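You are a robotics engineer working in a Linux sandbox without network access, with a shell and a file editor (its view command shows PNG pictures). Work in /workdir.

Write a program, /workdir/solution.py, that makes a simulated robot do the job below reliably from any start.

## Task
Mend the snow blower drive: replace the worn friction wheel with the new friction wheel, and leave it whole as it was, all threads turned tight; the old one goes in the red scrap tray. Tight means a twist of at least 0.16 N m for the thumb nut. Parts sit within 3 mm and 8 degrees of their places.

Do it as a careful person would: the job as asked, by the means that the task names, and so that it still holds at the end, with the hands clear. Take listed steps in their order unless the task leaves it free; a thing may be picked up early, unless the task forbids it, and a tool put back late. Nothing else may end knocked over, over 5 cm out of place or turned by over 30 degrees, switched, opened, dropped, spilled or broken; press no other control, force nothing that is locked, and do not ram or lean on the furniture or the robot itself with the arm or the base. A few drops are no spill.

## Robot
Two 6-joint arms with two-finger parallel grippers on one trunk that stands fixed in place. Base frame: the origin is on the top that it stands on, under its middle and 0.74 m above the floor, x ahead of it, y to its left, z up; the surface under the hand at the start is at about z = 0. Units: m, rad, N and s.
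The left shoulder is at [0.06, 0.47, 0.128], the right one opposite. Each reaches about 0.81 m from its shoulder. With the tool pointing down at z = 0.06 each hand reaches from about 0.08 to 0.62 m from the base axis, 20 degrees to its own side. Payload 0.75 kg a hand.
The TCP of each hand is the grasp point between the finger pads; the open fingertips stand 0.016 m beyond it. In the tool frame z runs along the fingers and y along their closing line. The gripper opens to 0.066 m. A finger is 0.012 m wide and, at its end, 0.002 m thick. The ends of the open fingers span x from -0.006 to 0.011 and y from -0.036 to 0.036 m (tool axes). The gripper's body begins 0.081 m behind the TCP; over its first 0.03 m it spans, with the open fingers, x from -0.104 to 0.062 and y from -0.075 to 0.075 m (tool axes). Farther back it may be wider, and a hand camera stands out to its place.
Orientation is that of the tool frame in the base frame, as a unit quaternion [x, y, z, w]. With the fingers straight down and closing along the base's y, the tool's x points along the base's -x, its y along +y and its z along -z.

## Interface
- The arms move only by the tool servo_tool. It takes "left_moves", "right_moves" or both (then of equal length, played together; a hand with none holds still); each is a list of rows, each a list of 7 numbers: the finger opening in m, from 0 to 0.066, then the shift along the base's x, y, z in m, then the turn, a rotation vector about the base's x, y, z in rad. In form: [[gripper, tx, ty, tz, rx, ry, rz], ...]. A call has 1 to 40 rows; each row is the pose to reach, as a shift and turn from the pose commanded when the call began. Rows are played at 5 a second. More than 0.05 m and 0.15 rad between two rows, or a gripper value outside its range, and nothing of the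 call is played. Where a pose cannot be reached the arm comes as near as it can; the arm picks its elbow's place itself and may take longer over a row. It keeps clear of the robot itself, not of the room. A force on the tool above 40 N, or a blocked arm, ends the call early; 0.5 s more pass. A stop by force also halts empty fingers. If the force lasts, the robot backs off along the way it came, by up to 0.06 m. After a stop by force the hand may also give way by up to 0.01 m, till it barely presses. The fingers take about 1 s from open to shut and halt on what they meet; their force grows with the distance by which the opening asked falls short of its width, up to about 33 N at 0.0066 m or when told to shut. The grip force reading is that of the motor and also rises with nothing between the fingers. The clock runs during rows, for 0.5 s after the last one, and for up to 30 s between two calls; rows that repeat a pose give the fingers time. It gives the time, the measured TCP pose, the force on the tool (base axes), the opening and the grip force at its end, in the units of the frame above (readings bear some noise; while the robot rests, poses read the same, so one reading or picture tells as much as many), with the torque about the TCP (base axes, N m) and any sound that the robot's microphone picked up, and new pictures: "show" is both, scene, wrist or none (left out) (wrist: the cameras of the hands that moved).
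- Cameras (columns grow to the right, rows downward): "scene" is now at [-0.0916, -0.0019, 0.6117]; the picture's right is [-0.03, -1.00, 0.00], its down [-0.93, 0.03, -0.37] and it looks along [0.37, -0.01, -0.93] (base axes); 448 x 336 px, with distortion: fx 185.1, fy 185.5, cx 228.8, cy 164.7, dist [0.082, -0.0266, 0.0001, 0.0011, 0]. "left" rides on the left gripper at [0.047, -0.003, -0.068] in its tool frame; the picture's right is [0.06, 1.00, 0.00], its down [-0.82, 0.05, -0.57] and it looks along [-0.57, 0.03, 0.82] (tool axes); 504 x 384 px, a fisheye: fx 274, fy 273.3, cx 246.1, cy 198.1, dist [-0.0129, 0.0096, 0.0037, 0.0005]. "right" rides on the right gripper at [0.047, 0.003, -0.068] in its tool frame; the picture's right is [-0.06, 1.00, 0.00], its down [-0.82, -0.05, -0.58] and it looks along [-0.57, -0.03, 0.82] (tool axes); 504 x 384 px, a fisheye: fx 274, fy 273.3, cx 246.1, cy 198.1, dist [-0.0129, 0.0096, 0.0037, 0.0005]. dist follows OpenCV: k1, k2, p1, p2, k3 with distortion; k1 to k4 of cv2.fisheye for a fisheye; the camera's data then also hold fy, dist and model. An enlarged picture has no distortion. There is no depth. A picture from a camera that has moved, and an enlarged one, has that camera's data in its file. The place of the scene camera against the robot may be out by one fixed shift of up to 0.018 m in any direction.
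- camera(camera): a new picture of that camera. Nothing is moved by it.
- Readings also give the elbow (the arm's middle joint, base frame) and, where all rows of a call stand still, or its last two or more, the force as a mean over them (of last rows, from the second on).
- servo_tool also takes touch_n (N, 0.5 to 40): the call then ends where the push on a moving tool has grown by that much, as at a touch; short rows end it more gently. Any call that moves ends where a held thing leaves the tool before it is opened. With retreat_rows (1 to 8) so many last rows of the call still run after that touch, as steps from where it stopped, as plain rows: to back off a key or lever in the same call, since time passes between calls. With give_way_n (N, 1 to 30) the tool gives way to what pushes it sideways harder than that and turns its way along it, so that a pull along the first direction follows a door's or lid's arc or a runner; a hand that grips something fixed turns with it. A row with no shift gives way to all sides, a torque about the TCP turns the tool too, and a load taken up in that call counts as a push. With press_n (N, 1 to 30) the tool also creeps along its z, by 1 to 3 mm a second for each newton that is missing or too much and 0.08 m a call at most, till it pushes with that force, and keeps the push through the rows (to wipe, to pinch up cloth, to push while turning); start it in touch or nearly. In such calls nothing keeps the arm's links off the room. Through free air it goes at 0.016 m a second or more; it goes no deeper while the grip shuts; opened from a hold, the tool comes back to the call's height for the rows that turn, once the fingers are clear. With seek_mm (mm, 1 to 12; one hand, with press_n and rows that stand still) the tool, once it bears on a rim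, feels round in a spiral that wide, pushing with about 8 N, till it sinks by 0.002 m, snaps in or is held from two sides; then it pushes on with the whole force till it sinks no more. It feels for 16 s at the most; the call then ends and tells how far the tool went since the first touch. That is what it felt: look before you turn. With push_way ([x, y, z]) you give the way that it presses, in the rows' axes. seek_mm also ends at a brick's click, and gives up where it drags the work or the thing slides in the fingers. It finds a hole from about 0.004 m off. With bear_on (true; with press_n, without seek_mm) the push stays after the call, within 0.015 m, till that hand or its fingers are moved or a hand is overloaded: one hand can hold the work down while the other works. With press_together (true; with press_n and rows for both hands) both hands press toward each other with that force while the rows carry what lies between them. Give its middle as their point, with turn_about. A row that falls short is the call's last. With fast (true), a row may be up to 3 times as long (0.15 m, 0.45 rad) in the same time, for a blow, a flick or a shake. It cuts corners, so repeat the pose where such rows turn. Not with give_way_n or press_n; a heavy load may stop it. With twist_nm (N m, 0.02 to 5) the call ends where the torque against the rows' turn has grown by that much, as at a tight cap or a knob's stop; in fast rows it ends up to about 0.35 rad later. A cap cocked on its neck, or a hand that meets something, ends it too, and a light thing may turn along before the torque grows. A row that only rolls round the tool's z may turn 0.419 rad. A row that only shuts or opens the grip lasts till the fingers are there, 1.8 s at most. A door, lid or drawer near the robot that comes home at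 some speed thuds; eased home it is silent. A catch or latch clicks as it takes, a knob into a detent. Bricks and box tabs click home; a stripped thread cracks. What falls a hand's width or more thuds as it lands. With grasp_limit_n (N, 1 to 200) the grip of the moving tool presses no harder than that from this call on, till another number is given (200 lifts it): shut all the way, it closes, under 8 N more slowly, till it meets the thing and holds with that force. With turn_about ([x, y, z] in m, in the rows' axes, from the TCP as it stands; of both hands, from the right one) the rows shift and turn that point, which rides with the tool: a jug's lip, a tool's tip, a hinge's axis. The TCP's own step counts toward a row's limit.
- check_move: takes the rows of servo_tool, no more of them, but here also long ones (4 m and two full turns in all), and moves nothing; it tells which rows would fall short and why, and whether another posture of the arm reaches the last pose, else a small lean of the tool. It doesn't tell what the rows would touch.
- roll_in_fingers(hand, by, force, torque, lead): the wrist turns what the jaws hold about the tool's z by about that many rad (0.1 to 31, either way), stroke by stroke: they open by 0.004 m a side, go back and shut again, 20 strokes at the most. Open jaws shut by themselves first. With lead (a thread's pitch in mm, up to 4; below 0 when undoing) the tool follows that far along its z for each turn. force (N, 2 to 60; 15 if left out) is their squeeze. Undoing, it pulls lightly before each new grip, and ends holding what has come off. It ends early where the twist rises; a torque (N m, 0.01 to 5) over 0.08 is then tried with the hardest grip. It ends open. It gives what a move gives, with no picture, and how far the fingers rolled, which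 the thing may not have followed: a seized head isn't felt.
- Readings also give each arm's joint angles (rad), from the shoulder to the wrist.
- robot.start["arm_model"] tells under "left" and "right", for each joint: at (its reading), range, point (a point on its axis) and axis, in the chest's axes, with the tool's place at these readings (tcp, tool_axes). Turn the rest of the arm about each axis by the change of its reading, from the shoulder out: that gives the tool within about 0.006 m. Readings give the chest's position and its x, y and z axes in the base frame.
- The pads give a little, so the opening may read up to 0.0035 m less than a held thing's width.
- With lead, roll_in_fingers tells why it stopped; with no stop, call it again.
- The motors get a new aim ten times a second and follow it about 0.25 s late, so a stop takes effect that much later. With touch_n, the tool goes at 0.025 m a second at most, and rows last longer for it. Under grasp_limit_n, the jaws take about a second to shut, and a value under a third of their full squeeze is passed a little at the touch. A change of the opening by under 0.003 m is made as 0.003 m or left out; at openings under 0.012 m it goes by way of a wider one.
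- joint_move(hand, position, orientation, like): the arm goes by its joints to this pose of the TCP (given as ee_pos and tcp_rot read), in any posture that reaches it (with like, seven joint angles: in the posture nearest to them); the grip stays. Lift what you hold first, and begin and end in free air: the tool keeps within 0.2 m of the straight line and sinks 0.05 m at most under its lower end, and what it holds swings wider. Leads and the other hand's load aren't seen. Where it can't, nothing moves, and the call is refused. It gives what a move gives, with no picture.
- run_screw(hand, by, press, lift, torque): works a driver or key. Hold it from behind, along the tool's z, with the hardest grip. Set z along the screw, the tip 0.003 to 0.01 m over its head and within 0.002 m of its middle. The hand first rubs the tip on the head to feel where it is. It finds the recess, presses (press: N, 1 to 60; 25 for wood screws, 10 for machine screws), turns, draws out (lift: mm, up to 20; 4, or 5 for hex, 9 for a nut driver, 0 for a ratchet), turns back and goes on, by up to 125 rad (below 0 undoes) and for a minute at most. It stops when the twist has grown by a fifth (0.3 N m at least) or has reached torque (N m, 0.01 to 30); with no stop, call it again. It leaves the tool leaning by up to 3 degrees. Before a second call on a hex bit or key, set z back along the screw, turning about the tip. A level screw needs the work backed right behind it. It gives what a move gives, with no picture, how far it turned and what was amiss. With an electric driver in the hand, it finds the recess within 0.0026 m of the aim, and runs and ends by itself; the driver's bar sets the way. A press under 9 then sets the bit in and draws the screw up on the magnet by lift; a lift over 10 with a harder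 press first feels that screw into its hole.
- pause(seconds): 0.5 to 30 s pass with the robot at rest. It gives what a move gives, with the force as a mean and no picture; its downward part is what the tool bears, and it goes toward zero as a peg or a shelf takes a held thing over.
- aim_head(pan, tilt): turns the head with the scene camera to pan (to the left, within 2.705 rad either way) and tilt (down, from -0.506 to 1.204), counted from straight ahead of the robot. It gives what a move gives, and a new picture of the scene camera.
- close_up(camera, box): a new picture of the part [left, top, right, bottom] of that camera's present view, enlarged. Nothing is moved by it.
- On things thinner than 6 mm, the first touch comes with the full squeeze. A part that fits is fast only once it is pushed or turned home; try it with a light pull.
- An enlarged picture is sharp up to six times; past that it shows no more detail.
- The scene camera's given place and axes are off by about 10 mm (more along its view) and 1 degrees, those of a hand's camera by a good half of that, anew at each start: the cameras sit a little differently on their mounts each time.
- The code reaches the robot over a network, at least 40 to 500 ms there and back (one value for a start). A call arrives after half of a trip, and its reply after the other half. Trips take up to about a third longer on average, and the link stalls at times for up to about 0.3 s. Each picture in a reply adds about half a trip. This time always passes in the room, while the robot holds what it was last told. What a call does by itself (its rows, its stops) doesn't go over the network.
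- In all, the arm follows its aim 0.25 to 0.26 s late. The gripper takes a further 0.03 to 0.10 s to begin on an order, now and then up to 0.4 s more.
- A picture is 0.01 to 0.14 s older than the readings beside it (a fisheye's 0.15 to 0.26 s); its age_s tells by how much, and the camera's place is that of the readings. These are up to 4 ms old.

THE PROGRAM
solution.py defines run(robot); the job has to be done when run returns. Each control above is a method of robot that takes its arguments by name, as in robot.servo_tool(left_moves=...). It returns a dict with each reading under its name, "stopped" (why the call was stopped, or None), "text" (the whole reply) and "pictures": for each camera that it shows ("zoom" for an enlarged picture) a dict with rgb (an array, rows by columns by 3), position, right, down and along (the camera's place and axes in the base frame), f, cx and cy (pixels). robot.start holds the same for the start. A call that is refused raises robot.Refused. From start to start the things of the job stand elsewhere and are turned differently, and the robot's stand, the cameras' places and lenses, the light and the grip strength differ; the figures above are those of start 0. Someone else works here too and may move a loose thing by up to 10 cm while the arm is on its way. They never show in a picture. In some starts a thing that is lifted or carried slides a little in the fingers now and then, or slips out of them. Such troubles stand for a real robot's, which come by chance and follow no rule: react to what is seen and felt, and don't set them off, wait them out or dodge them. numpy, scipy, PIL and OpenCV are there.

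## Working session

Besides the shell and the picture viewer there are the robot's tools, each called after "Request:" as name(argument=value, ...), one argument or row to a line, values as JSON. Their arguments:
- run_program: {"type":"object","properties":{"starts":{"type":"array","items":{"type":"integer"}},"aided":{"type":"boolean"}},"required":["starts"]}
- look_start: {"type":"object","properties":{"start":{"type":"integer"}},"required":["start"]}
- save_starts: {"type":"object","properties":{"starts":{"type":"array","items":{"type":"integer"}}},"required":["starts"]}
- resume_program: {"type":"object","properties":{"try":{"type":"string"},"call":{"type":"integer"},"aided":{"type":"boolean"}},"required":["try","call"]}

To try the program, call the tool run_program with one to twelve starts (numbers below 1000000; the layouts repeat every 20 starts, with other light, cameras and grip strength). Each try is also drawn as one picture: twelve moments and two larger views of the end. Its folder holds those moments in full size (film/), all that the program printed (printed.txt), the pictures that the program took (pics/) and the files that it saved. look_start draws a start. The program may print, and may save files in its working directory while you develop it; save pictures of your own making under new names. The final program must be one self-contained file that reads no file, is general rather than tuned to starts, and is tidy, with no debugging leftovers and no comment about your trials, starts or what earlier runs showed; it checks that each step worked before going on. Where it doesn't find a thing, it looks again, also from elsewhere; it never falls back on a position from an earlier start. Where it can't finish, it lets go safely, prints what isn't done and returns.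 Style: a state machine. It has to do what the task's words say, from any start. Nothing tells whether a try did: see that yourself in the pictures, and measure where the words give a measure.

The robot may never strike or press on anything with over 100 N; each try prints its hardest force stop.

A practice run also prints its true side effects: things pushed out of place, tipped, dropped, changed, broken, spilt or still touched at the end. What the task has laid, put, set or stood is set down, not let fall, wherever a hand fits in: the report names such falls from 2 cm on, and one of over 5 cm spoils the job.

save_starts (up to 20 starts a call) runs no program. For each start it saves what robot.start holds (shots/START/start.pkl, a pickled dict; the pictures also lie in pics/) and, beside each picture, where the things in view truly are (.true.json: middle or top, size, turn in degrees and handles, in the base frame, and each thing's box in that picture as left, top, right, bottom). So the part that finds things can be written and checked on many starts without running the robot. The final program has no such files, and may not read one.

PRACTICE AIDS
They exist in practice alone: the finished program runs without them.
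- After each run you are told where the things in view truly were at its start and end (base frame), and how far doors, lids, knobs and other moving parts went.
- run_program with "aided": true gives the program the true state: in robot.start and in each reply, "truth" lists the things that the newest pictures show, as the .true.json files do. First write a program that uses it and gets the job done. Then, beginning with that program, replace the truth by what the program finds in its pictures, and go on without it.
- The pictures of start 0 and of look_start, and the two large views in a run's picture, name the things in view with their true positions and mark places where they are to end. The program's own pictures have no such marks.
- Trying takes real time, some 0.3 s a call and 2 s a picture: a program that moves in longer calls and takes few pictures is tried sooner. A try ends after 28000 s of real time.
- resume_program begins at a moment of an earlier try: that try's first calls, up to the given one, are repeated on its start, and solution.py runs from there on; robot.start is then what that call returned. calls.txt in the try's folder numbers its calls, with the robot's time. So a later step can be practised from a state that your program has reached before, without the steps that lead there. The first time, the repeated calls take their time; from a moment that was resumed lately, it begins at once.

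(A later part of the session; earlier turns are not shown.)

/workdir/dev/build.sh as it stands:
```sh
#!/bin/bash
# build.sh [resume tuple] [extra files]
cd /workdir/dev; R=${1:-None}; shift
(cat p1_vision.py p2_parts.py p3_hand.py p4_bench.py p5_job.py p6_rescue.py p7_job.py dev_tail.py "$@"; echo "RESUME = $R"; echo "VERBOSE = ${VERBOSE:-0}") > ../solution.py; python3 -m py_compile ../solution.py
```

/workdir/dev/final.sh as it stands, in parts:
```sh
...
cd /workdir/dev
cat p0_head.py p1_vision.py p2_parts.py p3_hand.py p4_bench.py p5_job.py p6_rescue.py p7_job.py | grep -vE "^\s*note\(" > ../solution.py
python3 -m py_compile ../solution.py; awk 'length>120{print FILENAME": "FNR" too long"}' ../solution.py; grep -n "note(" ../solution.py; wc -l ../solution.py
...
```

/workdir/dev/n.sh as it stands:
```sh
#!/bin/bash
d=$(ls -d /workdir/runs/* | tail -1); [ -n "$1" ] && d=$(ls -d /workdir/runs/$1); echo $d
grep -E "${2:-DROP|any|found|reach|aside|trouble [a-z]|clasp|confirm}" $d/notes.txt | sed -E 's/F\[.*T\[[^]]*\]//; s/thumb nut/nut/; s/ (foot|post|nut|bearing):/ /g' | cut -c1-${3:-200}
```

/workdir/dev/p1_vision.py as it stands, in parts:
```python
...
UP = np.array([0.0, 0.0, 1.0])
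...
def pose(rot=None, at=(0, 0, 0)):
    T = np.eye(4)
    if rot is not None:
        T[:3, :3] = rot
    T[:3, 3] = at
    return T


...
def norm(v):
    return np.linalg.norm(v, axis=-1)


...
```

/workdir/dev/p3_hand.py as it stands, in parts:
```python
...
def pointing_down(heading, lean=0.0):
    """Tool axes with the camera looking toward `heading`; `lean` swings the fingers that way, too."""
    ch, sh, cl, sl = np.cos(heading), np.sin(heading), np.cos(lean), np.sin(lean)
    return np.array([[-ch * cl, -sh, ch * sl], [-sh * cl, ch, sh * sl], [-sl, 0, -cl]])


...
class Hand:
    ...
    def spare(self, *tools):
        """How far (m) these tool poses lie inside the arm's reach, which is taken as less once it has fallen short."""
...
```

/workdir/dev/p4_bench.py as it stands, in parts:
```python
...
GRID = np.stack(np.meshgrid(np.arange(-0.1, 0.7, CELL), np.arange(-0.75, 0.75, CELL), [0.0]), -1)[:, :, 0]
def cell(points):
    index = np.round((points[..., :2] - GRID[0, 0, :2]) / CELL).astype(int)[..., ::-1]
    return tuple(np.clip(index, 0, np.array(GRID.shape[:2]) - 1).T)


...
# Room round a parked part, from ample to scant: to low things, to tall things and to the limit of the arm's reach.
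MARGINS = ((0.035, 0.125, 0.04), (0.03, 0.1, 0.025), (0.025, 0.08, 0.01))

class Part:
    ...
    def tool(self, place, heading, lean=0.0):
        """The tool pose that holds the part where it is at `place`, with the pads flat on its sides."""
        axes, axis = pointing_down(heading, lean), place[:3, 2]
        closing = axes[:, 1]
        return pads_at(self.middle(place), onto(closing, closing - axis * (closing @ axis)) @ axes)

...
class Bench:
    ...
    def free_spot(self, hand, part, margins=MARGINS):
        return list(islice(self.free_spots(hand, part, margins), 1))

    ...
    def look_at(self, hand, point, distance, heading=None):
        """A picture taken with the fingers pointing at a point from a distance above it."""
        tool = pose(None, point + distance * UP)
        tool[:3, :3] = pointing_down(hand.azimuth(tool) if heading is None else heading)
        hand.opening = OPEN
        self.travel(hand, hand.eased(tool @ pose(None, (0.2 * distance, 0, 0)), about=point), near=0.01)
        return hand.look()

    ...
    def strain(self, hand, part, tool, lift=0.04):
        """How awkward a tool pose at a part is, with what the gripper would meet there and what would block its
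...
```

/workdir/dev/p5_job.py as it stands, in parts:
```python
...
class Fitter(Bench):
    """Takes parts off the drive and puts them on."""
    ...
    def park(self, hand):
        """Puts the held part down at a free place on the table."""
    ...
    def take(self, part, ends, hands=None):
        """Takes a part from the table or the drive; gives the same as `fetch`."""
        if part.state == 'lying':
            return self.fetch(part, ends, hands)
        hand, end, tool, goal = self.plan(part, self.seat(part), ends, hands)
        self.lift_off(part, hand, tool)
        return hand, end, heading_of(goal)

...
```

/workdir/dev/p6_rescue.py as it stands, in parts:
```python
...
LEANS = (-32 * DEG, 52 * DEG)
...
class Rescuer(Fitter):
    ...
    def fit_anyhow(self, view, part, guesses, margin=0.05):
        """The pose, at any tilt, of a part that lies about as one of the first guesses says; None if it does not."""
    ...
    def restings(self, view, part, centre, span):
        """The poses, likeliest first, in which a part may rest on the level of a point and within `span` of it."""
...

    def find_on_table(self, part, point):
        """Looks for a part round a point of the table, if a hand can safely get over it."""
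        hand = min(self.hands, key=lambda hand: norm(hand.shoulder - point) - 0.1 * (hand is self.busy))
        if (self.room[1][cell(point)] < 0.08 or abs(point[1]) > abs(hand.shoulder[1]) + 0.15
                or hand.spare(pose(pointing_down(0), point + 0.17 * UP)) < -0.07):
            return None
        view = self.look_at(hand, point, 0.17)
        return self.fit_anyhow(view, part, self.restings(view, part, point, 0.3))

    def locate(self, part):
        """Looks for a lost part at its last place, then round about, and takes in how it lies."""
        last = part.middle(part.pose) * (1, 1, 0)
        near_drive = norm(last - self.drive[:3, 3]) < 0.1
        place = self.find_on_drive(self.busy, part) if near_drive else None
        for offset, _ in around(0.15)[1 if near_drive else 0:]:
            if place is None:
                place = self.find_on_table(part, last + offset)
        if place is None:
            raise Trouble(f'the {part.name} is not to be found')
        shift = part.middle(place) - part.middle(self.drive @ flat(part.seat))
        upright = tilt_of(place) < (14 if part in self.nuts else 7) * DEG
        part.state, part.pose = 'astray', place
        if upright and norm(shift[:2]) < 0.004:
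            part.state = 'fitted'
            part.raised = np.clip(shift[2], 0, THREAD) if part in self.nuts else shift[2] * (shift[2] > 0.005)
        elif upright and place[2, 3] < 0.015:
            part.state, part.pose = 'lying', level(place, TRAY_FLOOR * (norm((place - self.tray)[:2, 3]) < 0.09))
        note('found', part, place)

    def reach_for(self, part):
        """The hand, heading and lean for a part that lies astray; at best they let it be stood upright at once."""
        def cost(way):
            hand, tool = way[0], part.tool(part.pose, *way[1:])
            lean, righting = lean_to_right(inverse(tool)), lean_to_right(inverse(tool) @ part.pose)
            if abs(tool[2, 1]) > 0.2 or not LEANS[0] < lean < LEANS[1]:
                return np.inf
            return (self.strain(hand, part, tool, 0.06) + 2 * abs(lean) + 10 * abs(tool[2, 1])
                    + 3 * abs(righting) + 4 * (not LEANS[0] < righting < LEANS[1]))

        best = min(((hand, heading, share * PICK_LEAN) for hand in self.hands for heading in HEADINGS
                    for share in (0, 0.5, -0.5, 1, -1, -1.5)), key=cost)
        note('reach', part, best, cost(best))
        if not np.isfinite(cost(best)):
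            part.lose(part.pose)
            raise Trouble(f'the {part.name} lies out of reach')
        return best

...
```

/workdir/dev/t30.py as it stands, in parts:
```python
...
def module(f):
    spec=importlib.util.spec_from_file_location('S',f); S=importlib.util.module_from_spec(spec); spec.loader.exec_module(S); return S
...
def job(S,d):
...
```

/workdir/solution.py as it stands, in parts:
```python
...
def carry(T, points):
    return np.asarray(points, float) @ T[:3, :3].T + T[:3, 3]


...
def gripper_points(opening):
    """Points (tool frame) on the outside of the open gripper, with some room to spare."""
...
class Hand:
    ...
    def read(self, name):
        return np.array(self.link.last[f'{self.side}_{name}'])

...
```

```bash
cd /workdir/dev && cat p2_parts.py | sed -n 1,87p; cat dev_tail.py | head -120
```

```text
# ---------------------------------------------------------------- the parts (mm, each from its own underside)

THIRD = 2 * np.pi / 3
STUDS = [(50 * np.cos(k * THIRD), 50 * np.sin(k * THIRD)) for k in range(3)]


def wheel_body(inside):
    return [(0, 0, 11.5, 20, 0, 24), (0, 0, 11.5, inside + 0.4, 0, 3), (0, 0, inside, 73, 0, 13.5)]


def nut_shape(rank):
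    """The red head on its brass foot; the rank is that of all but the head's rims."""
    return Shape([ring(12.85, 31.6, 'red', 1, 0, FAR, tag='nut', bevel=1),
                  ring(12.85, 19.9, 'red', 1, 0, NEAR, tag='nut', bevel=-1),
                  ring(8, 0.3, 'gold', 1, rank, NEAR, tag='foot', bevel=-1)],
                 [(0, 0, 0, 12.85, 19.9, 32), (0, 0, 0, 8, 0, 20)],
                 [(0, 0, 13, 20, 31, 'red', 1, rank), (0, 0, 8, 0, 20, 'gold', 1, rank)])


BEARING = Shape([ring(16.95, 12, 'blue', 1, tag='bearing'), ring(12.0, 12, 'blue', -1, 1, tag='bearing'),
                 ring(20, 11.5, 'light', 0, 2, FAR)], [(0, 0, 8.7, 19.8, 0, 12)])
NUT, FALLEN_NUT = nut_shape(1), nut_shape(0)
PLATE = Shape([ring(61.5, 3, 'light', 0, tag='plate'),
               *(ring(radius, 15.5, 'light', 0, 2, tag='collar') for radius in (25.6, 21.3)),
               *(ring(4.6, 3, 'light', 0, 1, at=at, tag='hole') for at in STUDS)],
              [(0, 0, 21, 61.5, 0, 3), (0, 0, 21, 25.6, 0, 15.5)])
WORN = Shape([ring(63.6, 3, 'red', 1, tag='worn'), ring(63.5, 13.4, 'red', 1, 0, NEAR, tag='worn'),
              ring(63.4, 13.4, 'light', -1, 2, FAR), ring(73.9, 13.4, 'light', 0, 2, FAR),
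              ring(20, 23.3, 'light', 0, 2, tag='hub'), ring(11.8, 23.3, 'light', 0, 2, tag='hub')], wheel_body(63.6))
NEW = Shape([ring(64, 3, 'gold', 1, tag='new'), ring(64, 13.4, 'gold', 1, 0, NEAR, tag='new'),
             ring(75.2, 10.9, 'light', -1, 0, FAR, tag='tyre'), ring(75.4, 2, 'light', -1, 0, NEAR, tag='tyre'),
             ring(19.75, 23.6, 'light', 0, 2, tag='hub'), ring(12.5, 23.8, 'light', 0, 2, tag='hub'),
             *(ring(4.45, 2.3, 'gold', -1, 1, at=at, tag='hole') for at in STUDS)], wheel_body(64))
PLATE_ON_WORN = Shape([ring(61.5, 3, 'light', 1, tag='plate'), ring(25.6, 15.5, 'light', 0, 2)], PLATE.tubes)
PLATE_ON_NEW = Shape([ring(63.8, 0, 'light', 1, 2, tag='plate'), ring(64, 10.4, 'light', 1, 2, NEAR, tag='plate'),
                      ring(61.4, 2.9, 'gold', -1, 2, tag='rim'), ring(25.6, 15.5, 'light', 0, 2, tag='collar'),
                      ring(19.8, 20.2, 'gold', 1, 1, FAR, tag='hub')], PLATE.tubes)
SHAFT = Shape([ring(6.95, 119.3, 'light', 0, 2, tag='shaft'),
               *(ring(3, 69.6, 'light', 0, 2, at=at, tag='stud') for at in STUDS)],
              [(0, 0, 0, 8.5, 50, 118), (0, 0, 0, 10.5, 50, 105), (0, 0, 0, 59.6, 44, 50)])
FLANGE = Shape([ring(59.6, 50, 'light', 0, tag='flange')])
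SIDES = [np.array(v) for v in ((1, 0, 0), (0, 1, 0), (-1, 0, 0), (0, -1, 0))]
TRAY = Shape([line(95 * (out - along) + z * UP, 95 * (out + along) + z * UP, out, 24, 'red', 1, side=side)
              for out, along in zip(SIDES, SIDES[1:] + SIDES[:1]) for z, side in ((25, FAR), (1, NEAR))])
TRAY_WALL = Shape(tubes=[(0, 0, 85, 125, 0, 25)])
TOPPLED = 76.4 * DEG
NUT_ON_SIDE, NUT_ON_HEAD = pose(turn((0, TOPPLED, 0)), (-0.0253, 0, 0.0078)), pose(turn((0, np.pi, 0)), 0.032 * UP)

FINGER_TIP = [(9.1, 1.6, 15.2), (9.1, 0, 15.2), (-0.5, 0, 14.9)]
FINGER_SIDES = [((16.25, 16.85, -20), FINGER_TIP[0]), (FINGER_TIP[1], FINGER_TIP[2]),
                (FINGER_TIP[2], (-22.4, 6.05, -45))]
FINGER_INSIDE = np.array([3, 12, -15])


def finger_sides(width):
    """For each finger, the straight edges (tool frame, mm) of its outline in the hand's camera, and a point in it."""
    for side in (-1, 1):
        def put(p):
            return (np.array(p) + (0, width / MM / 2, 0)) * (1, side, 1)
        yield [(put(a), put(b)) for a, b in FINGER_SIDES], put(FINGER_INSIDE)


def finger_planes(width, mount):
    """For each finger, the inward normals (camera frame) of the planes that bound what it hides."""
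    for sides, inside in finger_sides(width):
        normals = np.array([unit(np.cross(*carry(inverse(mount), np.array(s) * MM))) for s in sides])
        yield normals * np.sign(normals @ carry(inverse(mount), inside * MM))[:, None]


def finger_shape(width, mount):
    edges = []
    for (sides, _), planes in zip(finger_sides(width), finger_planes(width, mount)):
        for (a, b), inward, count in zip(sides, planes, (25, 6, 25)):
            edges.append(line(a, b, -mount[:3, :3] @ inward, count, 'light', -1))
    return Shape(edges)


def gripper_points(opening):
    """Points (tool frame) on the outside of the open gripper, with some room to spare."""
    fingers = [(x, side * (opening / MM / 2 + y), 15 - up) for side in (-1, 1) for up in range(0, 96, 8)
               for x in np.linspace(-4 - 0.37 * up, 12 + 0.2 * up, 4) for y in (0, 5 + 0.43 * up)]
    body = [(x, y, -78) for x in np.linspace(-108, 66, 13) for y in np.linspace(-78, 78, 12)]
    body += [(x, y, z) for x in (-112, 70) for y in np.linspace(-78, 78, 12) for z in (-90, -105, -120, -135)]
    camera = [(x, y, -50) for x in (45, 70) for y in (-20, 0, 20)]
    return np.array(fingers + body + camera) * MM


import sys, pickle, glob, traceback, time
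sys.path.insert(0, '/workdir/dev')
from devtools import Rec, extra
np.set_printoptions(precision=4, suppress=True, linewidth=200)
U6 = np.array([1e3, 1e3, 1e3, 57.3, 57.3, 57.3])
NOTES = open('notes.txt', 'w')
DEV = dict(seq=[], r=None, base=0, views=[], job=None)
TRUE = {'bearing': 'ball bearing', 'thumb nut': 'thumb nut', 'clamp plate': 'clamp plate', 'worn wheel': 'worn friction wheel', 'new wheel': 'new friction wheel'}
def _truth(name, near=None):
    t = [(x['centre'], x['yaw'], x['tilt']) for x in DEV['job'].link.last.get('truth', []) if x['name'] == TRUE[name]]
    if near is not None and t: t = [min(t, key=lambda x: norm(np.array(x[0][:2]) - near[:2]))]
    return t
def _r(v, k=1): return str(np.round(v, k).tolist()).replace(' ', '')
def _st(h):
    L = h.link.last
    return f"F{_r(h.read('wrist_force'))} T{_r(h.read('torque'),2)} w{h.width*1e3:.1f} {(L['stopped'] or '').replace('stopped in ', '').replace('the force on the tool changed by as much as was asked', 'TOUCH').split(';')[0][:70]} {[l[:90] for l in extra(L) if not l.startswith(('stopped', 'taken'))] or ''}"
def _flat(o):
    if isinstance(o, Part): return ('@part', DEV['job'].parts.index(o))
    if isinstance(o, Hand): return ('@hand', DEV['job'].hands.index(o))
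    if isinstance(o, State): return ('@state', o.name)
    if isinstance(o, View): return ('@view', {k: v for k, v in o.__dict__.items() if k != 'cues'})
    return o
def _dump(job, state):
    d = lambda o, skip: {k: _flat(v) for k, v in o.__dict__.items() if k not in skip and not callable(v)}
    return dict(job=d(job, ('link', 'hands', 'parts', 'nuts', 'failures', 'retrievals')), hands=[d(h, ('link',)) for h in job.hands], parts=[d(p, ('shape', 'loose')) for p in job.parts],
                last={k: v for k, v in job.link.last.items() if k != 'pictures'}, state=state.name)
def _restore(job, st):
    def un(v):
        if isinstance(v, tuple) and len(v) == 2 and isinstance(v[0], str):
            if v[0] == '@view':
                o = View.__new__(View); o.__dict__.update(v[1], cues={}); return o
            return {'@part': job.parts, '@hand': job.hands, '@state': State}[v[0]][v[1]]
        return v
    keep = ('radius', 'width', 'grip', 'opening', 'tag', 'holes', 'least', 'step', 'gripper', 'loose')
    for o, d in [(job, st['job'])] + list(zip(job.hands, st['hands'])) + [(p, {k: v for k, v in d.items() if k not in keep}) for p, d in zip(job.parts, st['parts'])]:
        o.__dict__.update({k: un(v) for k, v in d.items()})
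def note(kind, *a):
    n = DEV['r'].n + DEV['base']; job = DEV['job']; p = lambda *x: print(n, kind, *x, file=NOTES, flush=True)
    if kind == 'state':
        p(f'=== {a[1].name} t={job.link.last["time"]:.0f} wall={time.time()-DEV["t0"]:.0f}'); DEV['seq'].append(f'{n}:{a[1].name[:11]}'); pickle.dump(_dump(job, a[1]), open(f'state_{n}.pkl', 'wb'))
    elif kind == 'trouble':
        p(sys.exc_info()[1])
        print('   ', n, '<'.join(f.name for f in traceback.extract_tb(sys.exc_info()[2])[:1:-1])); p('#', _st(job.busy or job.hands[0]))
        p([(x['name'][:9], x['centre'], x['tilt']) for x in job.link.last.get('truth', []) if 'centre' in x and x['name'] in TRUE.values()])
    elif kind in ('drive', 'meet', 'see', 'holes', 'tray', 'held', 'any'):
        h, v, f = a[:3]; rec = dict(n=n, kind=kind, view={k: x for k, x in v.__dict__.items() if k not in ('cues', 'rgb')}, png=cv2.imencode('.png', v.rgb)[1], side=h.side,
                                    states=[(q.state, q.raised) for q in job.parts], drive=job.drive, part=job.parts.index(a[3]) if len(a) > 3 else None)
        if f is not None:
            rec.update(pose=f.pose, edges=f.edges, hit=f.hit, guess=f.place(np.zeros(6)))
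            tags = ' '.join(f'{t}:{f.share(t):.2f}' for t in sorted(set(f.edges['tag'])) if t)
            more = ''
            if kind == 'held':
                G = inverse(v.tool) @ f.pose; more = f"pad{_r((carry(G, a[3].grip*UP)-PAD)*1e3)} axis{_r(G[:2,2]*57.3)}"
            if kind in ('see', 'holes'): more = f"at{_r(f.pose[:3,3]*1e3)} yaw{yaw_of(f.pose)/DEG:.1f} {_truth(a[3].name, f.pose[:3,3])}"
            if kind == 'any': more = f"n{(f.edges['rank']==0).sum()} mid{_r(a[3].middle(f.pose)*1e3)} tilt{tilt_of(f.pose)/DEG:.0f} dir{np.arctan2(f.pose[1,2],f.pose[0,2])/DEG:.0f} {_truth(a[3].name, f.pose[:3,3])}"
            if kind in ('drive', 'meet'): more = f"err{_r(h.error*U6)} z{h.height*1e3:.0f} hd{heading_of(h.tool)/DEG:.0f}"
            p(h.side[0], f'{f.share():.2f}', tags, 'x' + _r(f.x * U6), more)
        else: p('none')
        DEV['views'].append(rec)
    elif kind == 'go':
        m = difference(a[1], a[0].tool) * U6
        if norm(m * (1, 1, .5, 0, 0, 0)) > 20 or VERBOSE: p(a[0].side[0], _r(a[1][:3, 3] * 1e3, 0), 'miss', _r(m), _st(a[0]))
    elif kind == 'lower' or kind == 'approach':
        if VERBOSE or kind == 'lower': p(_r(a[0].miss(a[1])[:2] * -1e3), _r(difference(a[0].tool, a[1])[2:] * U6[2:]), 'u%.1f' % (a[0].underside * 1e3) if a[0].held else '', _st(a[0]))
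    elif kind == 'pull': p('%.1f' % ((a[0].height - a[1]) * 1e3), _st(a[0]), _truth('thumb nut', a[0].tool[:3, 3]))
    elif kind == 'twist': p('%.2f left %.0f' % (a[0].twist, a[1] / DEG), _st(a[0]), _truth('thumb nut', a[0].tool[:3, 3]))
    elif kind == 'sag': p(_r(a[1] * 57.3), _r(a[0].sag * 57.3))
    elif kind == 'scan': p(a[0], round(a[1], 2), _r(a[2][:2, 3], 3))
    elif kind == 'plan':
        c, h, end, t0, t1 = a[2]; p(a[0].name, h.side, f'lean {a[1]/DEG:.0f} cost {c:.1f} hd {heading_of(t0)/DEG:.0f}->{heading_of(t1)/DEG:.0f} end', _r(end[:3, 3], 3))
    elif kind in ('clasp', 'release'): p(a[1].name, _r(a[0].tool[:3, 3] * 1e3), _st(a[0]), _truth(a[1].name, a[0].tool[:3, 3]))
    elif kind == 'feel': p('underside %.1f rim %.1f floor %.1f' % (a[0].underside * 1e3, a[1] * 1e3, a[2] * 1e3), _r(a[3][:2] * 1e3), round(a[4] / DEG, 1), _truth(a[0].held.name, a[0].tool[:3, 3]))
    elif kind == 'stroke': p('%.2f' % (a[1].raised * 1e3), 'miss', _r(a[2] * 2 * U6), 'hd %.0f' % (heading_of(a[0].tool) / DEG), _st(a[0]), _truth('thumb nut', a[0].tool[:3, 3]))
    elif kind == 'confirm': p(a[0].name, '%.2f' % a[1].share(), _r((a[1].pose - a[2])[:3, 3] * 1e3))
    elif kind == 'found': p(a[0].name, a[0].state, _r(a[0].middle(a[1]) * 1e3), 'tilt %.0f raised %.1f' % (tilt_of(a[1]) / DEG, a[0].raised * 1e3), _truth(a[0].name, a[1][:3, 3]))
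    elif kind == 'reach': p(a[0].name, a[1][0].side, 'hd %.0f lean %.0f cost %.1f' % (a[1][1] / DEG, a[1][2] / DEG, a[2]))
    elif kind == 'aside': p(a[0].name, _r(a[1] * 1e3), 'hd %.0f lean %.0f cost %.1f' % a[2:])
    elif kind == 'press': p('z%.1f' % (a[0].height * 1e3), _st(a[0]), _truth('bearing'))
    else: p(*[_r(x, 4) if isinstance(x, np.ndarray) else x for x in a])
def run(robot):
    r = DEV['r'] = Rec(robot); DEV['t0'] = time.time(); st = None
    if RESUME:
        st = pickle.load(open(f'/workdir/runs/{RESUME[0]:03d}_start{RESUME[1]}/state_{RESUME[2]}.pkl', 'rb')); DEV['base'] = RESUME[2]
        r.start = {**st['last'], **r.start}
    job = DEV['job'] = Job(r)
    try:
        if st: _restore(job, st)
        if 'experiment' in globals(): experiment(job)
        elif st: job.run() if State[st['state']] in STEPS else _go_on(job)
        else: job.run()
    finally:
        for _, _, o in r.log:
            if o is not r.log[0][2] and 'scene' not in o.get('pictures', {}): o['pictures'] = {}
        print(*DEV['seq'], file=NOTES, flush=True); r.save(); pickle.dump(DEV['views'], open('views.pkl', 'wb'))
def _go_on(job):
    step = job.step; job.step = State.RECOVER; orig = job.recover
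    def first():
        job.step = step; job.recover = orig; return orig()
    job.recover = first; job.run()
```

```bash
cd /workdir/dev && python3 - <<'E'
import re
s=open('p4_bench.py').read()
s=s.replace("MARGINS = ((0.035, 0.125, 0.04), (0.03, 0.1, 0.025), (0.025, 0.08, 0.01))","MARGINS = ((0.035, 0.125, 0.04), (0.03, 0.1, 0.025), (0.025, 0.08, 0.01), (0.018, 0.06, 0.005))")
open('p4_bench.py','w').write(s)
s=open('p6_rescue.py').read()
s=s.replace('''        """The hand, heading and lean for a part that lies astray; at best they let it be stood upright at once."""
        def cost(way):''','''        """The hand, heading and lean for a part that lies astray; at best they let it be stood upright at once,
        and where there is ample room."""
        cramped = {hand: not self.free_spot(hand, part, MARGINS[:1]) for hand in self.hands}

        def cost(way):''')
s=s.replace("+ 3 * abs(righting) + 4 * (not LEANS[0] < righting < LEANS[1]))","+ 3 * abs(righting) + 4 * (not LEANS[0] < righting < LEANS[1]) + 3 * cramped[hand])")
open('p6_rescue.py','w').write(s)
E
./final.sh; cp ../solution.py cand.py; cat > t34.py <<'E'
import sys, glob, numpy as np
from t30 import module, job, leafdist
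S=module(sys.argv[1])
def clear(j,P):
    t=j.leaf; a=np.radians(t['yaw']+90); R=np.array([[np.cos(a),np.sin(a)],[-np.sin(a),np.cos(a)]])
    q=(P[:,:2]-np.array(t['centre'][:2]))@R.T
    dx=(-t['size'][1]/2+0.5*P[:,2]-q[:,0])*0.89; dy=np.abs(q[:,1])-t['size'][0]/2
    return np.where((dx>0)|(dy>0),np.hypot(np.maximum(dx,0),np.maximum(dy,0)),np.maximum(dx,dy)).min()
for d in [glob.glob('/workdir/runs/05[89]_start%d'%n)[0] for n in (146,148,150,156,157,158)]+['/workdir/runs/063_start237']:
    j=job(S,d); h=j.hands[1]; out=[]
    for part in (j.bearing,*j.nuts):
        T=j.free_spot(h,part)
        if not T: out.append('none'); continue
        T=T[0]; part.state='held'
        hd=min(S.HEADINGS,key=lambda hd:j.strain(h,part,part.tool(T,hd))); tool=part.tool(T,hd)
        c=j.strain(h,part,tool); part.state,part.pose='lying',T
        out.append('%s hd%4.0f c%.1f leaf%3.0f low%3.0f'%(T[:2,3].round(3),hd/S.DEG,c,1e3*clear(j,S.carry(tool,S.gripper_points(0.066))),1e3*j.room[0][S.cell(T[:3,3])]))
    print(d[-3:],' | '.join(out),flush=True)
E
time python3 t34.py cand.py
```

```text
1912 ../solution.py
unused: ['fit_bearing', 'fit_plate', 'fit_wheel', 'give_up', 'inspect', 'lift_plate', 'pull_bearing', 'push_bearing', 'recover', 'retrieve', 'scrap_wheel', 'screw_nuts', 'survey', 'undo_nuts']
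ends {'hand'}
146 [0.3  0.57] hd  30 c0.2 leaf 77 low 72 | [0.27 0.48] hd  80 c5.9 leaf 69 low 92 | [0.365 0.56 ] hd 120 c6.9 leaf 45 low 82 | [0.24  0.595] hd  40 c5.5 leaf142 low 47
148 [0.26 0.53] hd  40 c11.4 leaf 38 low 62 | [0.32 0.54] hd 100 c14.0 leaf 27 low 52 | none | none
150 [0.285 0.525] hd  30 c7.8 leaf 38 low109 | [0.275 0.46 ] hd  80 c5.5 leaf 60 low 82 | [0.345 0.555] hd-140 c8.6 leaf 41 low 87 | [0.4   0.575] hd-140 c17.2 leaf 21 low 67
156 [0.36  0.005] hd-100 c7.7 leaf  2 low 56 | [0.255 0.56 ] hd  60 c11.2 leaf 47 low 42 | [0.25  0.395] hd-110 c19.5 leaf 22 low 62 | none
157 [0.26 0.54] hd  20 c21.3 leaf 39 low 82 | [0.235 0.4  ] hd-110 c17.2 leaf 21 low 52 | [0.315 0.56 ] hd-140 c22.9 leaf 33 low 62 | [0.365 0.575] hd-140 c29.6 leaf 13 low 47
158 [0.265 0.55 ] hd  50 c7.4 leaf 58 low 92 | [0.265 0.475] hd  80 c6.5 leaf 72 low 92 | [0.305 0.6  ] hd  30 c6.7 leaf 52 low 42 | [0.265 0.42 ] hd-100 c4.2 leaf 73 low 37
237 [0.27 0.52] hd  50 c12.5 leaf 25 low 62 | [0.325 0.535] hd 100 c12.6 leaf 21 low 47 | none | none
real	1m22.657s
user	1m22.634s
sys	0m0.068s
```

```bash
cd /workdir/dev && cat > x_left.py <<'E'

_take_off, _nut_hand = Fitter.take_off, Fitter.nut_hand
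def take_off(self, part):
    if part is not self.bearing: return _take_off(self, part)
    self.park(self.take(part, lambda hand: self.free_spot(hand, part), [self.hands[1]])[0])
def nut_hand(self, nut):
    return self.hands[1] if nut is self.nuts[1] and self.worn.state == 'fitted' else _nut_hand(self, nut)
Fitter.take_off, Fitter.nut_hand = take_off, nut_hand
E
./build.sh None x_left.py
```

```text
(no output)
```

Request:
run_program(
  starts=[237,248,256,257,268,277],
  aided=true,
)

```text
start 237: the program ran to its end; ended at 1570 s after 908 calls; force stops 0; side effects: none; picture: runs/064_start237/film.png
truly, at the start (base frame, m): new friction wheel middle [0.209, -0.265, 0.012], turned 104.0 degrees; clamp plate middle [0.19, -0.05, 0.061], turned -90.0 degrees; thumb nut middle [0.24, -0.05, 0.073], turned -90.0 degrees; thumb nut middle [0.165, -0.007, 0.073], turned -90.0 degrees; thumb nut middle [0.165, -0.093, 0.073], turned -90.0 degrees; ball bearing middle [0.19, -0.05, 0.111], turned -90.0 degrees; worn friction wheel middle [0.19, -0.05, 0.062], turned -90.0 degrees; scrap top [0.18, 0.22, 0.004], turned -90.0 degrees; leaflet middle [0.391, 0.236, 0.133], turned -91.0 degrees; red scrap tray middle [0.18, 0.22, 0.013], turned -90.0 degrees
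truly, at the end (base frame, m): new friction wheel middle [0.19, -0.05, 0.062], turned 30.0 degrees; clamp plate middle [0.19, -0.05, 0.061], turned 30.0 degrees; thumb nut middle [0.24, -0.05, 0.073], turned 92.0 degrees; thumb nut middle [0.165, -0.007, 0.073], turned -111.0 degrees; thumb nut middle [0.165, -0.093, 0.073], turned 169.0 degrees; ball bearing middle [0.19, -0.05, 0.111], turned -92.0 degrees; worn friction wheel middle [0.176, 0.218, 0.016], turned -121.0 degrees; scrap top [0.18, 0.22, 0.004], turned -90.0 degrees; leaflet middle [0.391, 0.236, 0.133], turned -91.0 degrees; red scrap tray middle [0.18, 0.22, 0.013], turned -90.0 degrees
While trying to take the thumb nuts off: the thumb nut slipped out of the fingers.
    294 servo<move<go<travel<set_down<park
The new friction wheel is on, the drive is whole and tight, and the worn wheel is in the scrap tray.

start 248: the program ran to its end; ended at 1798 s after 954 calls; force stops 0; side effects: none; picture: runs/064_start248/film.png
truly, at the start (base frame, m): new friction wheel middle [0.335, -0.183, 0.012], turned -32.0 degrees; clamp plate middle [0.19, -0.05, 0.061], turned -90.0 degrees; thumb nut middle [0.24, -0.05, 0.073], turned -90.0 degrees; thumb nut middle [0.165, -0.007, 0.073], turned -90.0 degrees; thumb nut middle [0.165, -0.093, 0.073], turned -90.0 degrees; ball bearing middle [0.19, -0.05, 0.111], turned -90.0 degrees; worn friction wheel middle [0.19, -0.05, 0.062], turned -90.0 degrees; scrap top [0.18, 0.22, 0.004], turned -90.0 degrees; leaflet middle [0.425, 0.247, 0.133], turned -81.0 degrees; red scrap tray middle [0.18, 0.22, 0.013], turned -90.0 degrees
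truly, at the end (base frame, m): new friction wheel middle [0.19, -0.05, 0.062], turned -90.0 degrees; clamp plate middle [0.19, -0.05, 0.061], turned -90.0 degrees; thumb nut middle [0.24, -0.05, 0.073], turned 117.0 degrees; thumb nut middle [0.165, -0.007, 0.073], turned -44.0 degrees; thumb nut middle [0.165, -0.093, 0.073], turned -112.0 degrees; ball bearing middle [0.19, -0.05, 0.111], turned -79.0 degrees; worn friction wheel middle [0.181, 0.221, 0.016], turned -159.0 degrees; scrap top [0.18, 0.22, 0.004], turned -90.0 degrees; leaflet middle [0.425, 0.247, 0.133], turned -81.0 degrees; red scrap tray middle [0.18, 0.22, 0.013], turned -90.0 degrees
While trying to put the new wheel on: the new wheel has moved.
    410 fetch<take<mount_disc
While trying to put the clamp plate on: the clamp plate slipped out of the fingers.
    482 servo<move<rise<lift_clear<fetch<take<mount_disc
The new friction wheel is on, the drive is whole and tight, and the worn wheel is in the scrap tray.

start 256: the program ran to its end; ended at 1603 s after 868 calls; force stops 0; side effects: none; picture: runs/064_start256/film.png
truly, at the start (base frame, m): new friction wheel middle [0.101, -0.247, 0.012], turned -57.0 degrees; clamp plate middle [0.19, -0.05, 0.061], turned -90.0 degrees; thumb nut middle [0.24, -0.05, 0.073], turned -90.0 degrees; thumb nut middle [0.165, -0.007, 0.073], turned -90.0 degrees; thumb nut middle [0.165, -0.093, 0.073], turned -90.0 degrees; ball bearing middle [0.19, -0.05, 0.111], turned -90.0 degrees; worn friction wheel middle [0.19, -0.05, 0.062], turned -90.0 degrees; scrap top [0.18, 0.22, 0.004], turned -90.0 degrees; leaflet middle [0.428, 0.287, 0.133], turned -83.0 degrees; red scrap tray middle [0.18, 0.22, 0.013], turned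 -90.0 degrees
truly, at the end (base frame, m): new friction wheel middle [0.19, -0.051, 0.062], turned -91.0 degrees; clamp plate middle [0.19, -0.05, 0.061], turned -90.0 degrees; thumb nut middle [0.24, -0.05, 0.073], turned 115.0 degrees; thumb nut middle [0.165, -0.007, 0.073], turned -2.0 degrees; thumb nut middle [0.165, -0.093, 0.073], turned -105.0 degrees; ball bearing middle [0.19, -0.05, 0.111], turned -90.0 degrees; worn friction wheel middle [0.18, 0.222, 0.016], turned -151.0 degrees; scrap top [0.18, 0.22, 0.004], turned -90.0 degrees; leaflet middle [0.428, 0.287, 0.133], turned -83.0 degrees; red scrap tray middle [0.18, 0.22, 0.013], turned -90.0 degrees
The new friction wheel is on, the drive is whole and tight, and the worn wheel is in the scrap tray.

start 257: the program ran to its end; ended at 1076 s after 603 calls; force stops 0; side effects: none; picture: runs/064_start257/film.png
truly, at the start (base frame, m): new friction wheel middle [0.209, -0.265, 0.012], turned 104.0 degrees; clamp plate middle [0.19, -0.05, 0.061], turned -90.0 degrees; thumb nut middle [0.24, -0.05, 0.073], turned -90.0 degrees; thumb nut middle [0.165, -0.007, 0.073], turned -90.0 degrees; thumb nut middle [0.165, -0.093, 0.073], turned -90.0 degrees; ball bearing middle [0.19, -0.05, 0.111], turned -90.0 degrees; worn friction wheel middle [0.19, -0.05, 0.062], turned -90.0 degrees; scrap top [0.18, 0.22, 0.004], turned -90.0 degrees; leaflet middle [0.391, 0.236, 0.133], turned -91.0 degrees; red scrap tray middle [0.18, 0.22, 0.013], turned -90.0 degrees
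truly, at the end (base frame, m): new friction wheel middle [0.191, -0.05, 0.062], turned 30.0 degrees; clamp plate middle [0.19, -0.05, 0.061], turned -91.0 degrees; thumb nut middle [0.24, -0.05, 0.073], turned -121.0 degrees; thumb nut middle [0.325, 0.5, 0.017], turned 5.0 degrees; thumb nut middle [0.35, -0.264, 0.017], turned -138.0 degrees; ball bearing middle [0.252, 0.361, 0.006], turned -3.0 degrees; worn friction wheel middle [0.176, 0.219, 0.016], turned -121.0 degrees; scrap top [0.18, 0.22, 0.004], turned -90.0 degrees; leaflet middle [0.391, 0.236, 0.133], turned -91.0 degrees; red scrap tray middle [0.18, 0.22, 0.013], turned -90.0 degrees
While trying to pull the bearing off: the bearing slipped out of the fingers.
    44 servo<move<go<travel<set_down<park<take_off
solution.py:348: RuntimeWarning: invalid value encountered in divide
  return (np.clip(score / 0.3, -1, 1) * seen).sum(1) / np.maximum(seen.sum(1), 0.6 * len(e))
While trying to screw the thumb nuts on tight: the thumb nut is not where it was.
    587 fetch<place_nut
While trying to find a lost part: the thumb nut is not to be found.
    592 locate
While trying to find a lost part: the thumb nut is not to be found.
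    595 locate
While trying to find a lost part: the thumb nut is not to be found.
    598 locate
Not done: screw the thumb nuts on tight; put the bearing on; push the bearing home; check the whole.

start 268: the program ran to its end; ended at 1750 s after 882 calls; force stops 0; side effects: none; picture: runs/064_start268/film.png
truly, at the start (base frame, m): new friction wheel middle [0.335, -0.183, 0.012], turned -32.0 degrees; clamp plate middle [0.19, -0.05, 0.061], turned -90.0 degrees; thumb nut middle [0.24, -0.05, 0.073], turned -90.0 degrees; thumb nut middle [0.165, -0.007, 0.073], turned -90.0 degrees; thumb nut middle [0.165, -0.093, 0.073], turned -90.0 degrees; ball bearing middle [0.19, -0.05, 0.111], turned -90.0 degrees; worn friction wheel middle [0.19, -0.05, 0.062], turned -90.0 degrees; scrap top [0.18, 0.22, 0.004], turned -90.0 degrees; leaflet middle [0.425, 0.247, 0.133], turned -81.0 degrees; red scrap tray middle [0.18, 0.22, 0.013], turned -90.0 degrees
truly, at the end (base frame, m): new friction wheel middle [0.19, -0.05, 0.062], turned 31.0 degrees; clamp plate middle [0.189, -0.05, 0.061], turned -90.0 degrees; thumb nut middle [0.24, -0.05, 0.073], turned 124.0 degrees; thumb nut middle [0.165, -0.007, 0.073], turned -33.0 degrees; thumb nut middle [0.165, -0.093, 0.073], turned -104.0 degrees; ball bearing middle [0.19, -0.05, 0.111], turned -79.0 degrees; worn friction wheel middle [0.179, 0.224, 0.016], turned -169.0 degrees; scrap top [0.18, 0.22, 0.004], turned -90.0 degrees; leaflet middle [0.425, 0.247, 0.133], turned -81.0 degrees; red scrap tray middle [0.18, 0.22, 0.013], turned -90.0 degrees
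The new friction wheel is on, the drive is whole and tight, and the worn wheel is in the scrap tray.

start 277: the program ran to its end; ended at 1648 s after 866 calls; force stops 0; side effects: none; picture: runs/064_start277/film.png
truly, at the start (base frame, m): new friction wheel middle [0.209, -0.265, 0.012], turned 104.0 degrees; clamp plate middle [0.19, -0.05, 0.061], turned -90.0 degrees; thumb nut middle [0.24, -0.05, 0.073], turned -90.0 degrees; thumb nut middle [0.165, -0.007, 0.073], turned -90.0 degrees; thumb nut middle [0.165, -0.093, 0.073], turned -90.0 degrees; ball bearing middle [0.19, -0.05, 0.111], turned -90.0 degrees; worn friction wheel middle [0.19, -0.05, 0.062], turned -90.0 degrees; scrap top [0.18, 0.22, 0.004], turned -90.0 degrees; leaflet middle [0.391, 0.236, 0.133], turned -91.0 degrees; red scrap tray middle [0.18, 0.22, 0.013], turned -90.0 degrees
truly, at the end (base frame, m): new friction wheel middle [0.19, -0.05, 0.062], turned 29.0 degrees; clamp plate middle [0.19, -0.05, 0.061], turned -91.0 degrees; thumb nut middle [0.24, -0.05, 0.073], turned -109.0 degrees; thumb nut middle [0.165, -0.007, 0.073], turned -81.0 degrees; thumb nut middle [0.165, -0.093, 0.073], turned -142.0 degrees; ball bearing middle [0.19, -0.05, 0.111], turned -90.0 degrees; worn friction wheel middle [0.177, 0.218, 0.016], turned -130.0 degrees; scrap top [0.18, 0.22, 0.004], turned -90.0 degrees; leaflet middle [0.391, 0.236, 0.133], turned -91.0 degrees; red scrap tray middle [0.18, 0.22, 0.013], turned -90.0 degrees
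The new friction wheel is on, the drive is whole and tight, and the worn wheel is in the scrap tray.
```

```bash
cd /workdir/dev && ./n.sh 064_start257 "." 220 | awk '$1>=575' | head -40; ./n.sh 064_start257 "release|aside|found" 200 | head -20; cat sv.py; sed -n 325,383p p1_vision.py
```

```text
575 stroke 0.10 miss [-0.4,0.2,-0.3,0.1,0.1,1.1] hd -135  w25.4   [([0.24, -0.05, 0.073], -51.0, 0)]
576 twist -0.33 left 35  w25.4 row 13 (right hand): the torque grew by the amount asked  [([0.24, -0.05, 0.073], -111.0, 0)]
577 twist 0.35 left 33  w25.4   [([0.24, -0.05, 0.073], -114.0, 0)]
578 twist 0.38 left 27  w25.4   [([0.24, -0.05, 0.073], -119.0, 0)]
579 twist 0.49 left 23  w25.4   [([0.24, -0.05, 0.073], -121.0, 0)]
580 twist 0.04 left 0  w35.4   [([0.24, -0.05, 0.073], -121.0, 0)]
580 state === SCREW_NUTS t=1040 wall=376
580 plan nut left lean 3 cost 13.8 hd 50->-60 end [0.177,-0.004,0.064]
587 see l 1.00 0.83 1.00 1.00 x[-1.2,-1.8,0.6,0.1,0.1,0.0] at[326.6,500.1,0.6] yaw60.8 [([0.325, 0.5, 0.017], 5.0, 0)]
587 trouble the nut is not where it was
587 trouble #  w65.6  
587 trouble [('new frict', [0.191, -0.05, 0.062], 0), ('clamp pla', [0.19, -0.05, 0.061], 0), ('nut', [0.24, -0.05, 0.073], 0), ('thumb nut', [0.325, 0.5, 0.017], 0), ('thumb nut', [0.35, -0.264, 0.017], 0), ('ball bear'
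587 state === RECOVER t=1054 wall=381
589 state === SEARCH t=1057 wall=381
592 any l 0.36 0.25 0.39 0.37 x[0.3,-0.4,-0.0,0.9,0.9,-0.0] n70 mid[175.9,228.3,13.6] tilt77 dir159 [([0.24, -0.05, 0.073], -121.0, 0)]
592 trouble the nut is not to be found
592 trouble #  w65.6  
592 trouble [('new frict', [0.191, -0.05, 0.062], 0), ('clamp pla', [0.19, -0.05, 0.061], 0), ('nut', [0.24, -0.05, 0.073], 0), ('thumb nut', [0.325, 0.5, 0.017], 0), ('thumb nut', [0.35, -0.264, 0.017], 0), ('ball bear'
592 state === RECOVER t=1062 wall=384
593 state === SEARCH t=1064 wall=384
595 any none
595 trouble the nut is not to be found
595 trouble #  w65.6  
595 trouble [('new frict', [0.191, -0.05, 0.062], 0), ('clamp pla', [0.19, -0.05, 0.061], 0), ('nut', [0.24, -0.05, 0.073], 0), ('thumb nut', [0.325, 0.5, 0.017], 0), ('thumb nut', [0.35, -0.264, 0.017], 0), ('ball bear'
595 state === RECOVER t=1066 wall=386
596 state === SEARCH t=1067 wall=386
598 any none
598 trouble the nut is not to be found
598 trouble #  w65.6  
598 trouble [('new frict', [0.191, -0.05, 0.062], 0), ('clamp pla', [0.19, -0.05, 0.061], 0), ('nut', [0.24, -0.05, 0.073], 0), ('thumb nut', [0.325, 0.5, 0.017], 0), ('thumb nut', [0.35, -0.264, 0.017], 0), ('ball bear'
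598 state === GIVE_UP t=1068 wall=387
/workdir/runs/064_start257
48 found bearing lying [257.8,360.9,7.4] tilt 0 raised 0.0 [([0.252, 0.361, 0.006], -3.0, 0)]
134 release nut [344.4,-198.0,37.3]  w43.5   [([0.338, -0.198, 0.017], 144.0, 0)]
216 release nut [273.6,520.7,35.8]  w43.5   [([0.262, 0.521, 0.017], 5.0, 0)]
298 release nut [353.5,-264.6,34.4]  w43.5   [([0.35, -0.264, 0.017], -138.0, 0)]
334 release clamp plate [372.9,-385.1,19.9]  w66.0   [([0.368, -0.381, 0.008], -51.0, 0)]
375 release worn wheel [184.8,221.6,27.9]  w57.6   [([0.176, 0.219, 0.016], -121.0, 0)]
431 release new wheel [202.4,-48.7,81.5]  w57.4   [([0.191, -0.05, 0.062], 30.0, 0)]
478 release clamp plate [200.4,-47.9,72.2]  w66.0   [([0.19, -0.05, 0.061], -91.0, 0)]
517 release nut [248.9,-47.0,96.2]  w35.4   [([0.24, -0.05, 0.08], -105.0, 0)]
592 trouble the nut is not to be found
595 trouble the nut is not to be found
598 trouble the nut is not to be found
# sv.py cols scale run:start:n[,n...] ...   overlays of the fits
from lib import *
import os
if os.path.exists('/workdir/pics/m.png'): os.remove('/workdir/pics/m.png')
ims=[]
for a in sys.argv[3:]:
    run,st,ns=a.split(':'); V=views(int(run),st)
    for n in ns.split(','):
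        raw=n.endswith('r'); n=n.rstrip('r')
        sel=[V[int(n)]] if n.startswith('-') else [r for r in V if r['n']==int(n)]
        for r in sel[-1:] if raw else sel:
            im=dots(r['v'],r['edges'],r['hit'],r['pose']) if 'pose' in r and not raw else r['v'].rgb[...,::-1].copy()
            ims.append(label(im,f"{st} {r['n']} {r['kind']}"))
save(ims,int(sys.argv[1]),float(sys.argv[2]))
        k = self.edges['rank'] == 0 if tag is None else self.edges['tag'] == tag
        return self.hit[k].sum() / max(k.sum(), least)


def best_fit(fits):
    """The first good one of some fits, else the best."""
    tried = []
    for fit in fits:
        tried.append(fit)
        if fit.share() > 0.7:
            break
    return max(tried, key=Fit.share)


def contrast(view, e, points, width):
    """For each row of points (base frame) of the edges e, from -1 to 1: how well the picture bears them out."""
    inner, outer = (view.project(points + s * width * e['out']) for s in (-1, 1))
    seen = view.shows(points)
    score = np.zeros(points.shape[:-1])
    for cue in np.unique(e['cue']):
        k = e['cue'] == cue
        score[:, k] = view.sample(CUES[cue], inner[:, k]) - view.sample(CUES[cue], outer[:, k])
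    score = np.where(e['sign'] == 0, np.abs(score) * 2, score * e['sign'])
    return (np.clip(score / 0.3, -1, 1) * seen).sum(1) / np.maximum(seen.sum(1), 0.6 * len(e))


def search(view, shape, guess, span, step, yaws=(0.0,), count=3):
    """Tries a shape at level shifts (and yaws) from a guessed pose; gives the best (score, pose) pairs."""
    ticks = np.arange(-span, span + step / 2, step)
    shifts = np.stack(np.meshgrid(ticks, ticks, [0.0]), -1).reshape(-1, 3)
    shifts = shifts[norm(shifts) <= span + step]
    found = []
    for yaw in yaws:
        T = guess @ flat((0, 0, 0), yaw)
        e = shape.outline(carry(inverse(T), view.place[:3, 3]))
        e = e[e['rank'] == 0]
        e = e[::len(e) // 70 + 1]
        e['out'] = e['out'] @ T[:3, :3].T
        points = carry(T, e['at'])
        scores = np.concatenate([contrast(view, e, points + part[:, None], 0.8 * step)
                                 for part in np.array_split(shifts, len(shifts) // 3000 + 1)])
        found += [(scores[i], moved(T, shifts[i])) for i in np.argsort(-scores)[:40 * count]]
    best = []
    for score, T in sorted(found, key=lambda f: -f[0]):
        if len(best) < count and all(norm((T - other)[:3, 3]) > 4 * step for _, other in best):
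            best.append((score, T))
    return best


def turn_to_holes(view, shape, T):
    """The pose T of a disc with three holes, turned so that they lie where the picture shows them."""
    holes = shape.edges[shape.edges['tag'] == 'hole']
    turned = [T @ flat((0, 0, 0), yaw) for yaw in np.arange(-60, 60, 1.5) * DEG]
    scores = []
    for place in turned:
        e = holes.copy()
        e['out'] = e['out'] @ place[:3, :3].T
        scores.append(contrast(view, e, carry(place, e['at'])[None], 1.2 * MM)[0])
    return turned[np.argmax(scores)]
```

```bash
cd /workdir/dev && python3 sv.py 2 1.2 064:257:587,592r,595r,598r; ./n.sh 064_start257 "see|go " 200 | awk '$1>=200 && $1<225'
```

```text
207 see l 0.18 0.10 x[1.4,-0.2,-0.1,-0.0,-0.0,0.0] at[333.2,410.7,-0.1] yaw0.0 [([0.252, 0.361, 0.006], -3.0, 0)]
218 see l 1.00 1.00 1.00 x[-2.6,1.0,-1.6,0.1,-0.0,-0.0] at[272.0,518.8,-1.6] yaw60.8 [([0.262, 0.521, 0.017], 5.0, 0)]
```

View /workdir/pics/m.png

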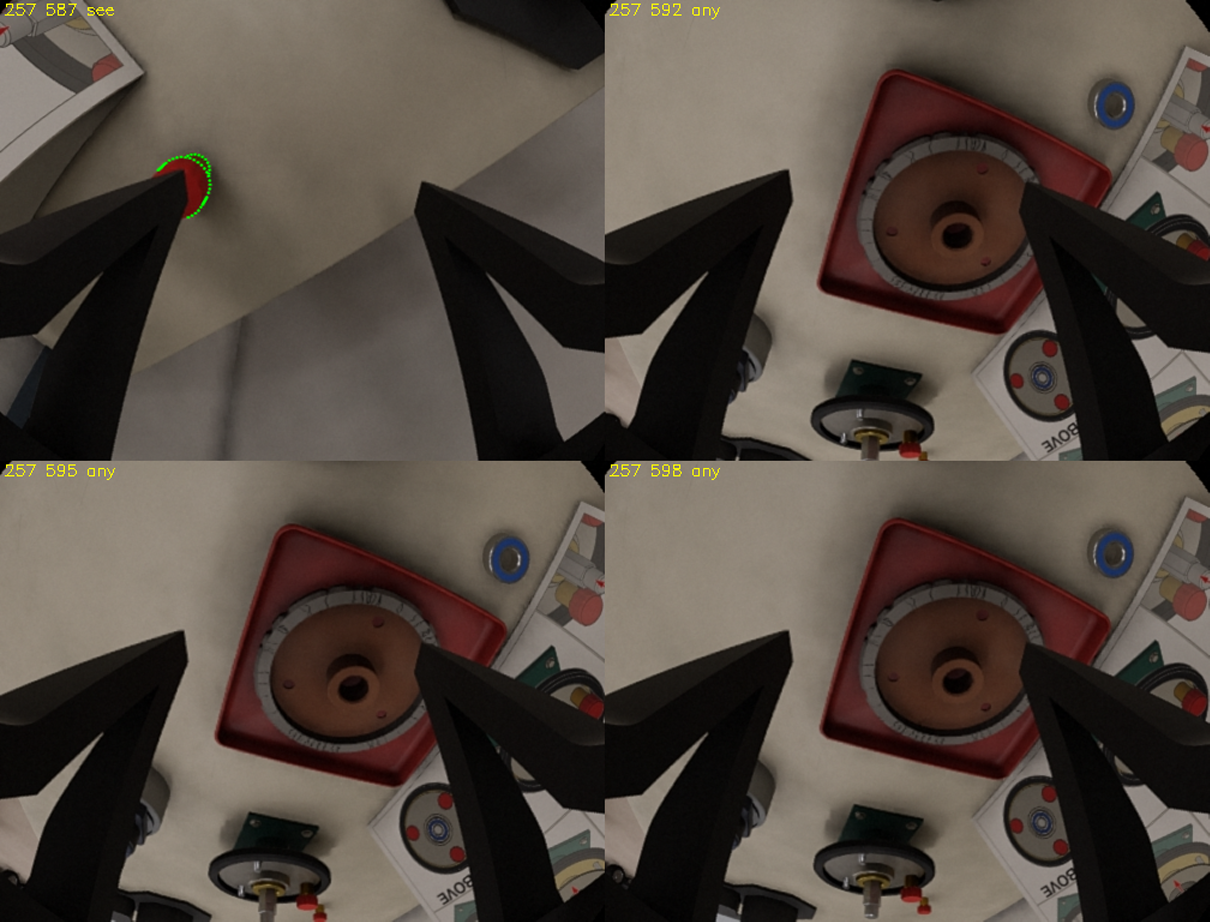

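```bash
cd /workdir/dev && python3 - <<'E'
s=open('p6_rescue.py').read()
old=s[s.index('    def find_on_table'):s.index('    def locate')]
new='''    def find_on_table(self, part, point):
        """Looks for a part round a point of the table, if a hand can safely get over it or near."""
        hand = min(self.hands, key=lambda hand: norm(hand.shoulder - point) - 0.1 * (hand is self.busy))
        safe = GRID[(self.room[1] > 0.08) & (np.abs(GRID[..., 1]) < abs(hand.shoulder[1]) + 0.15)]
        lookout = min(safe, key=lambda cell: norm(cell - point), default=point + UP)
        if norm(lookout - point) > 0.08 or hand.spare(pose(pointing_down(0), lookout + 0.17 * UP)) < -0.07:
            return None
        view = self.look_at(hand, lookout, 0.17)
        return self.fit_anyhow(view, part, self.restings(view, part, lookout, 0.3))

'''
new=new.replace("        lookout = min(safe, key=lambda cell: norm(cell - point), default=point + UP)\n","        lookout = safe[np.argmin(norm(safe - point))]\n")
s=s.replace(old,new); open('p6_rescue.py','w').write(s)
s=open('p1_vision.py').read()
s=s.replace("np.maximum(seen.sum(1), 0.6 * len(e))","np.maximum(seen.sum(1), max(1, 0.6 * len(e)))"); open('p1_vision.py','w').write(s)
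E
./build.sh "(64,257,589)" x_left.py
```

```text
(no output)
```

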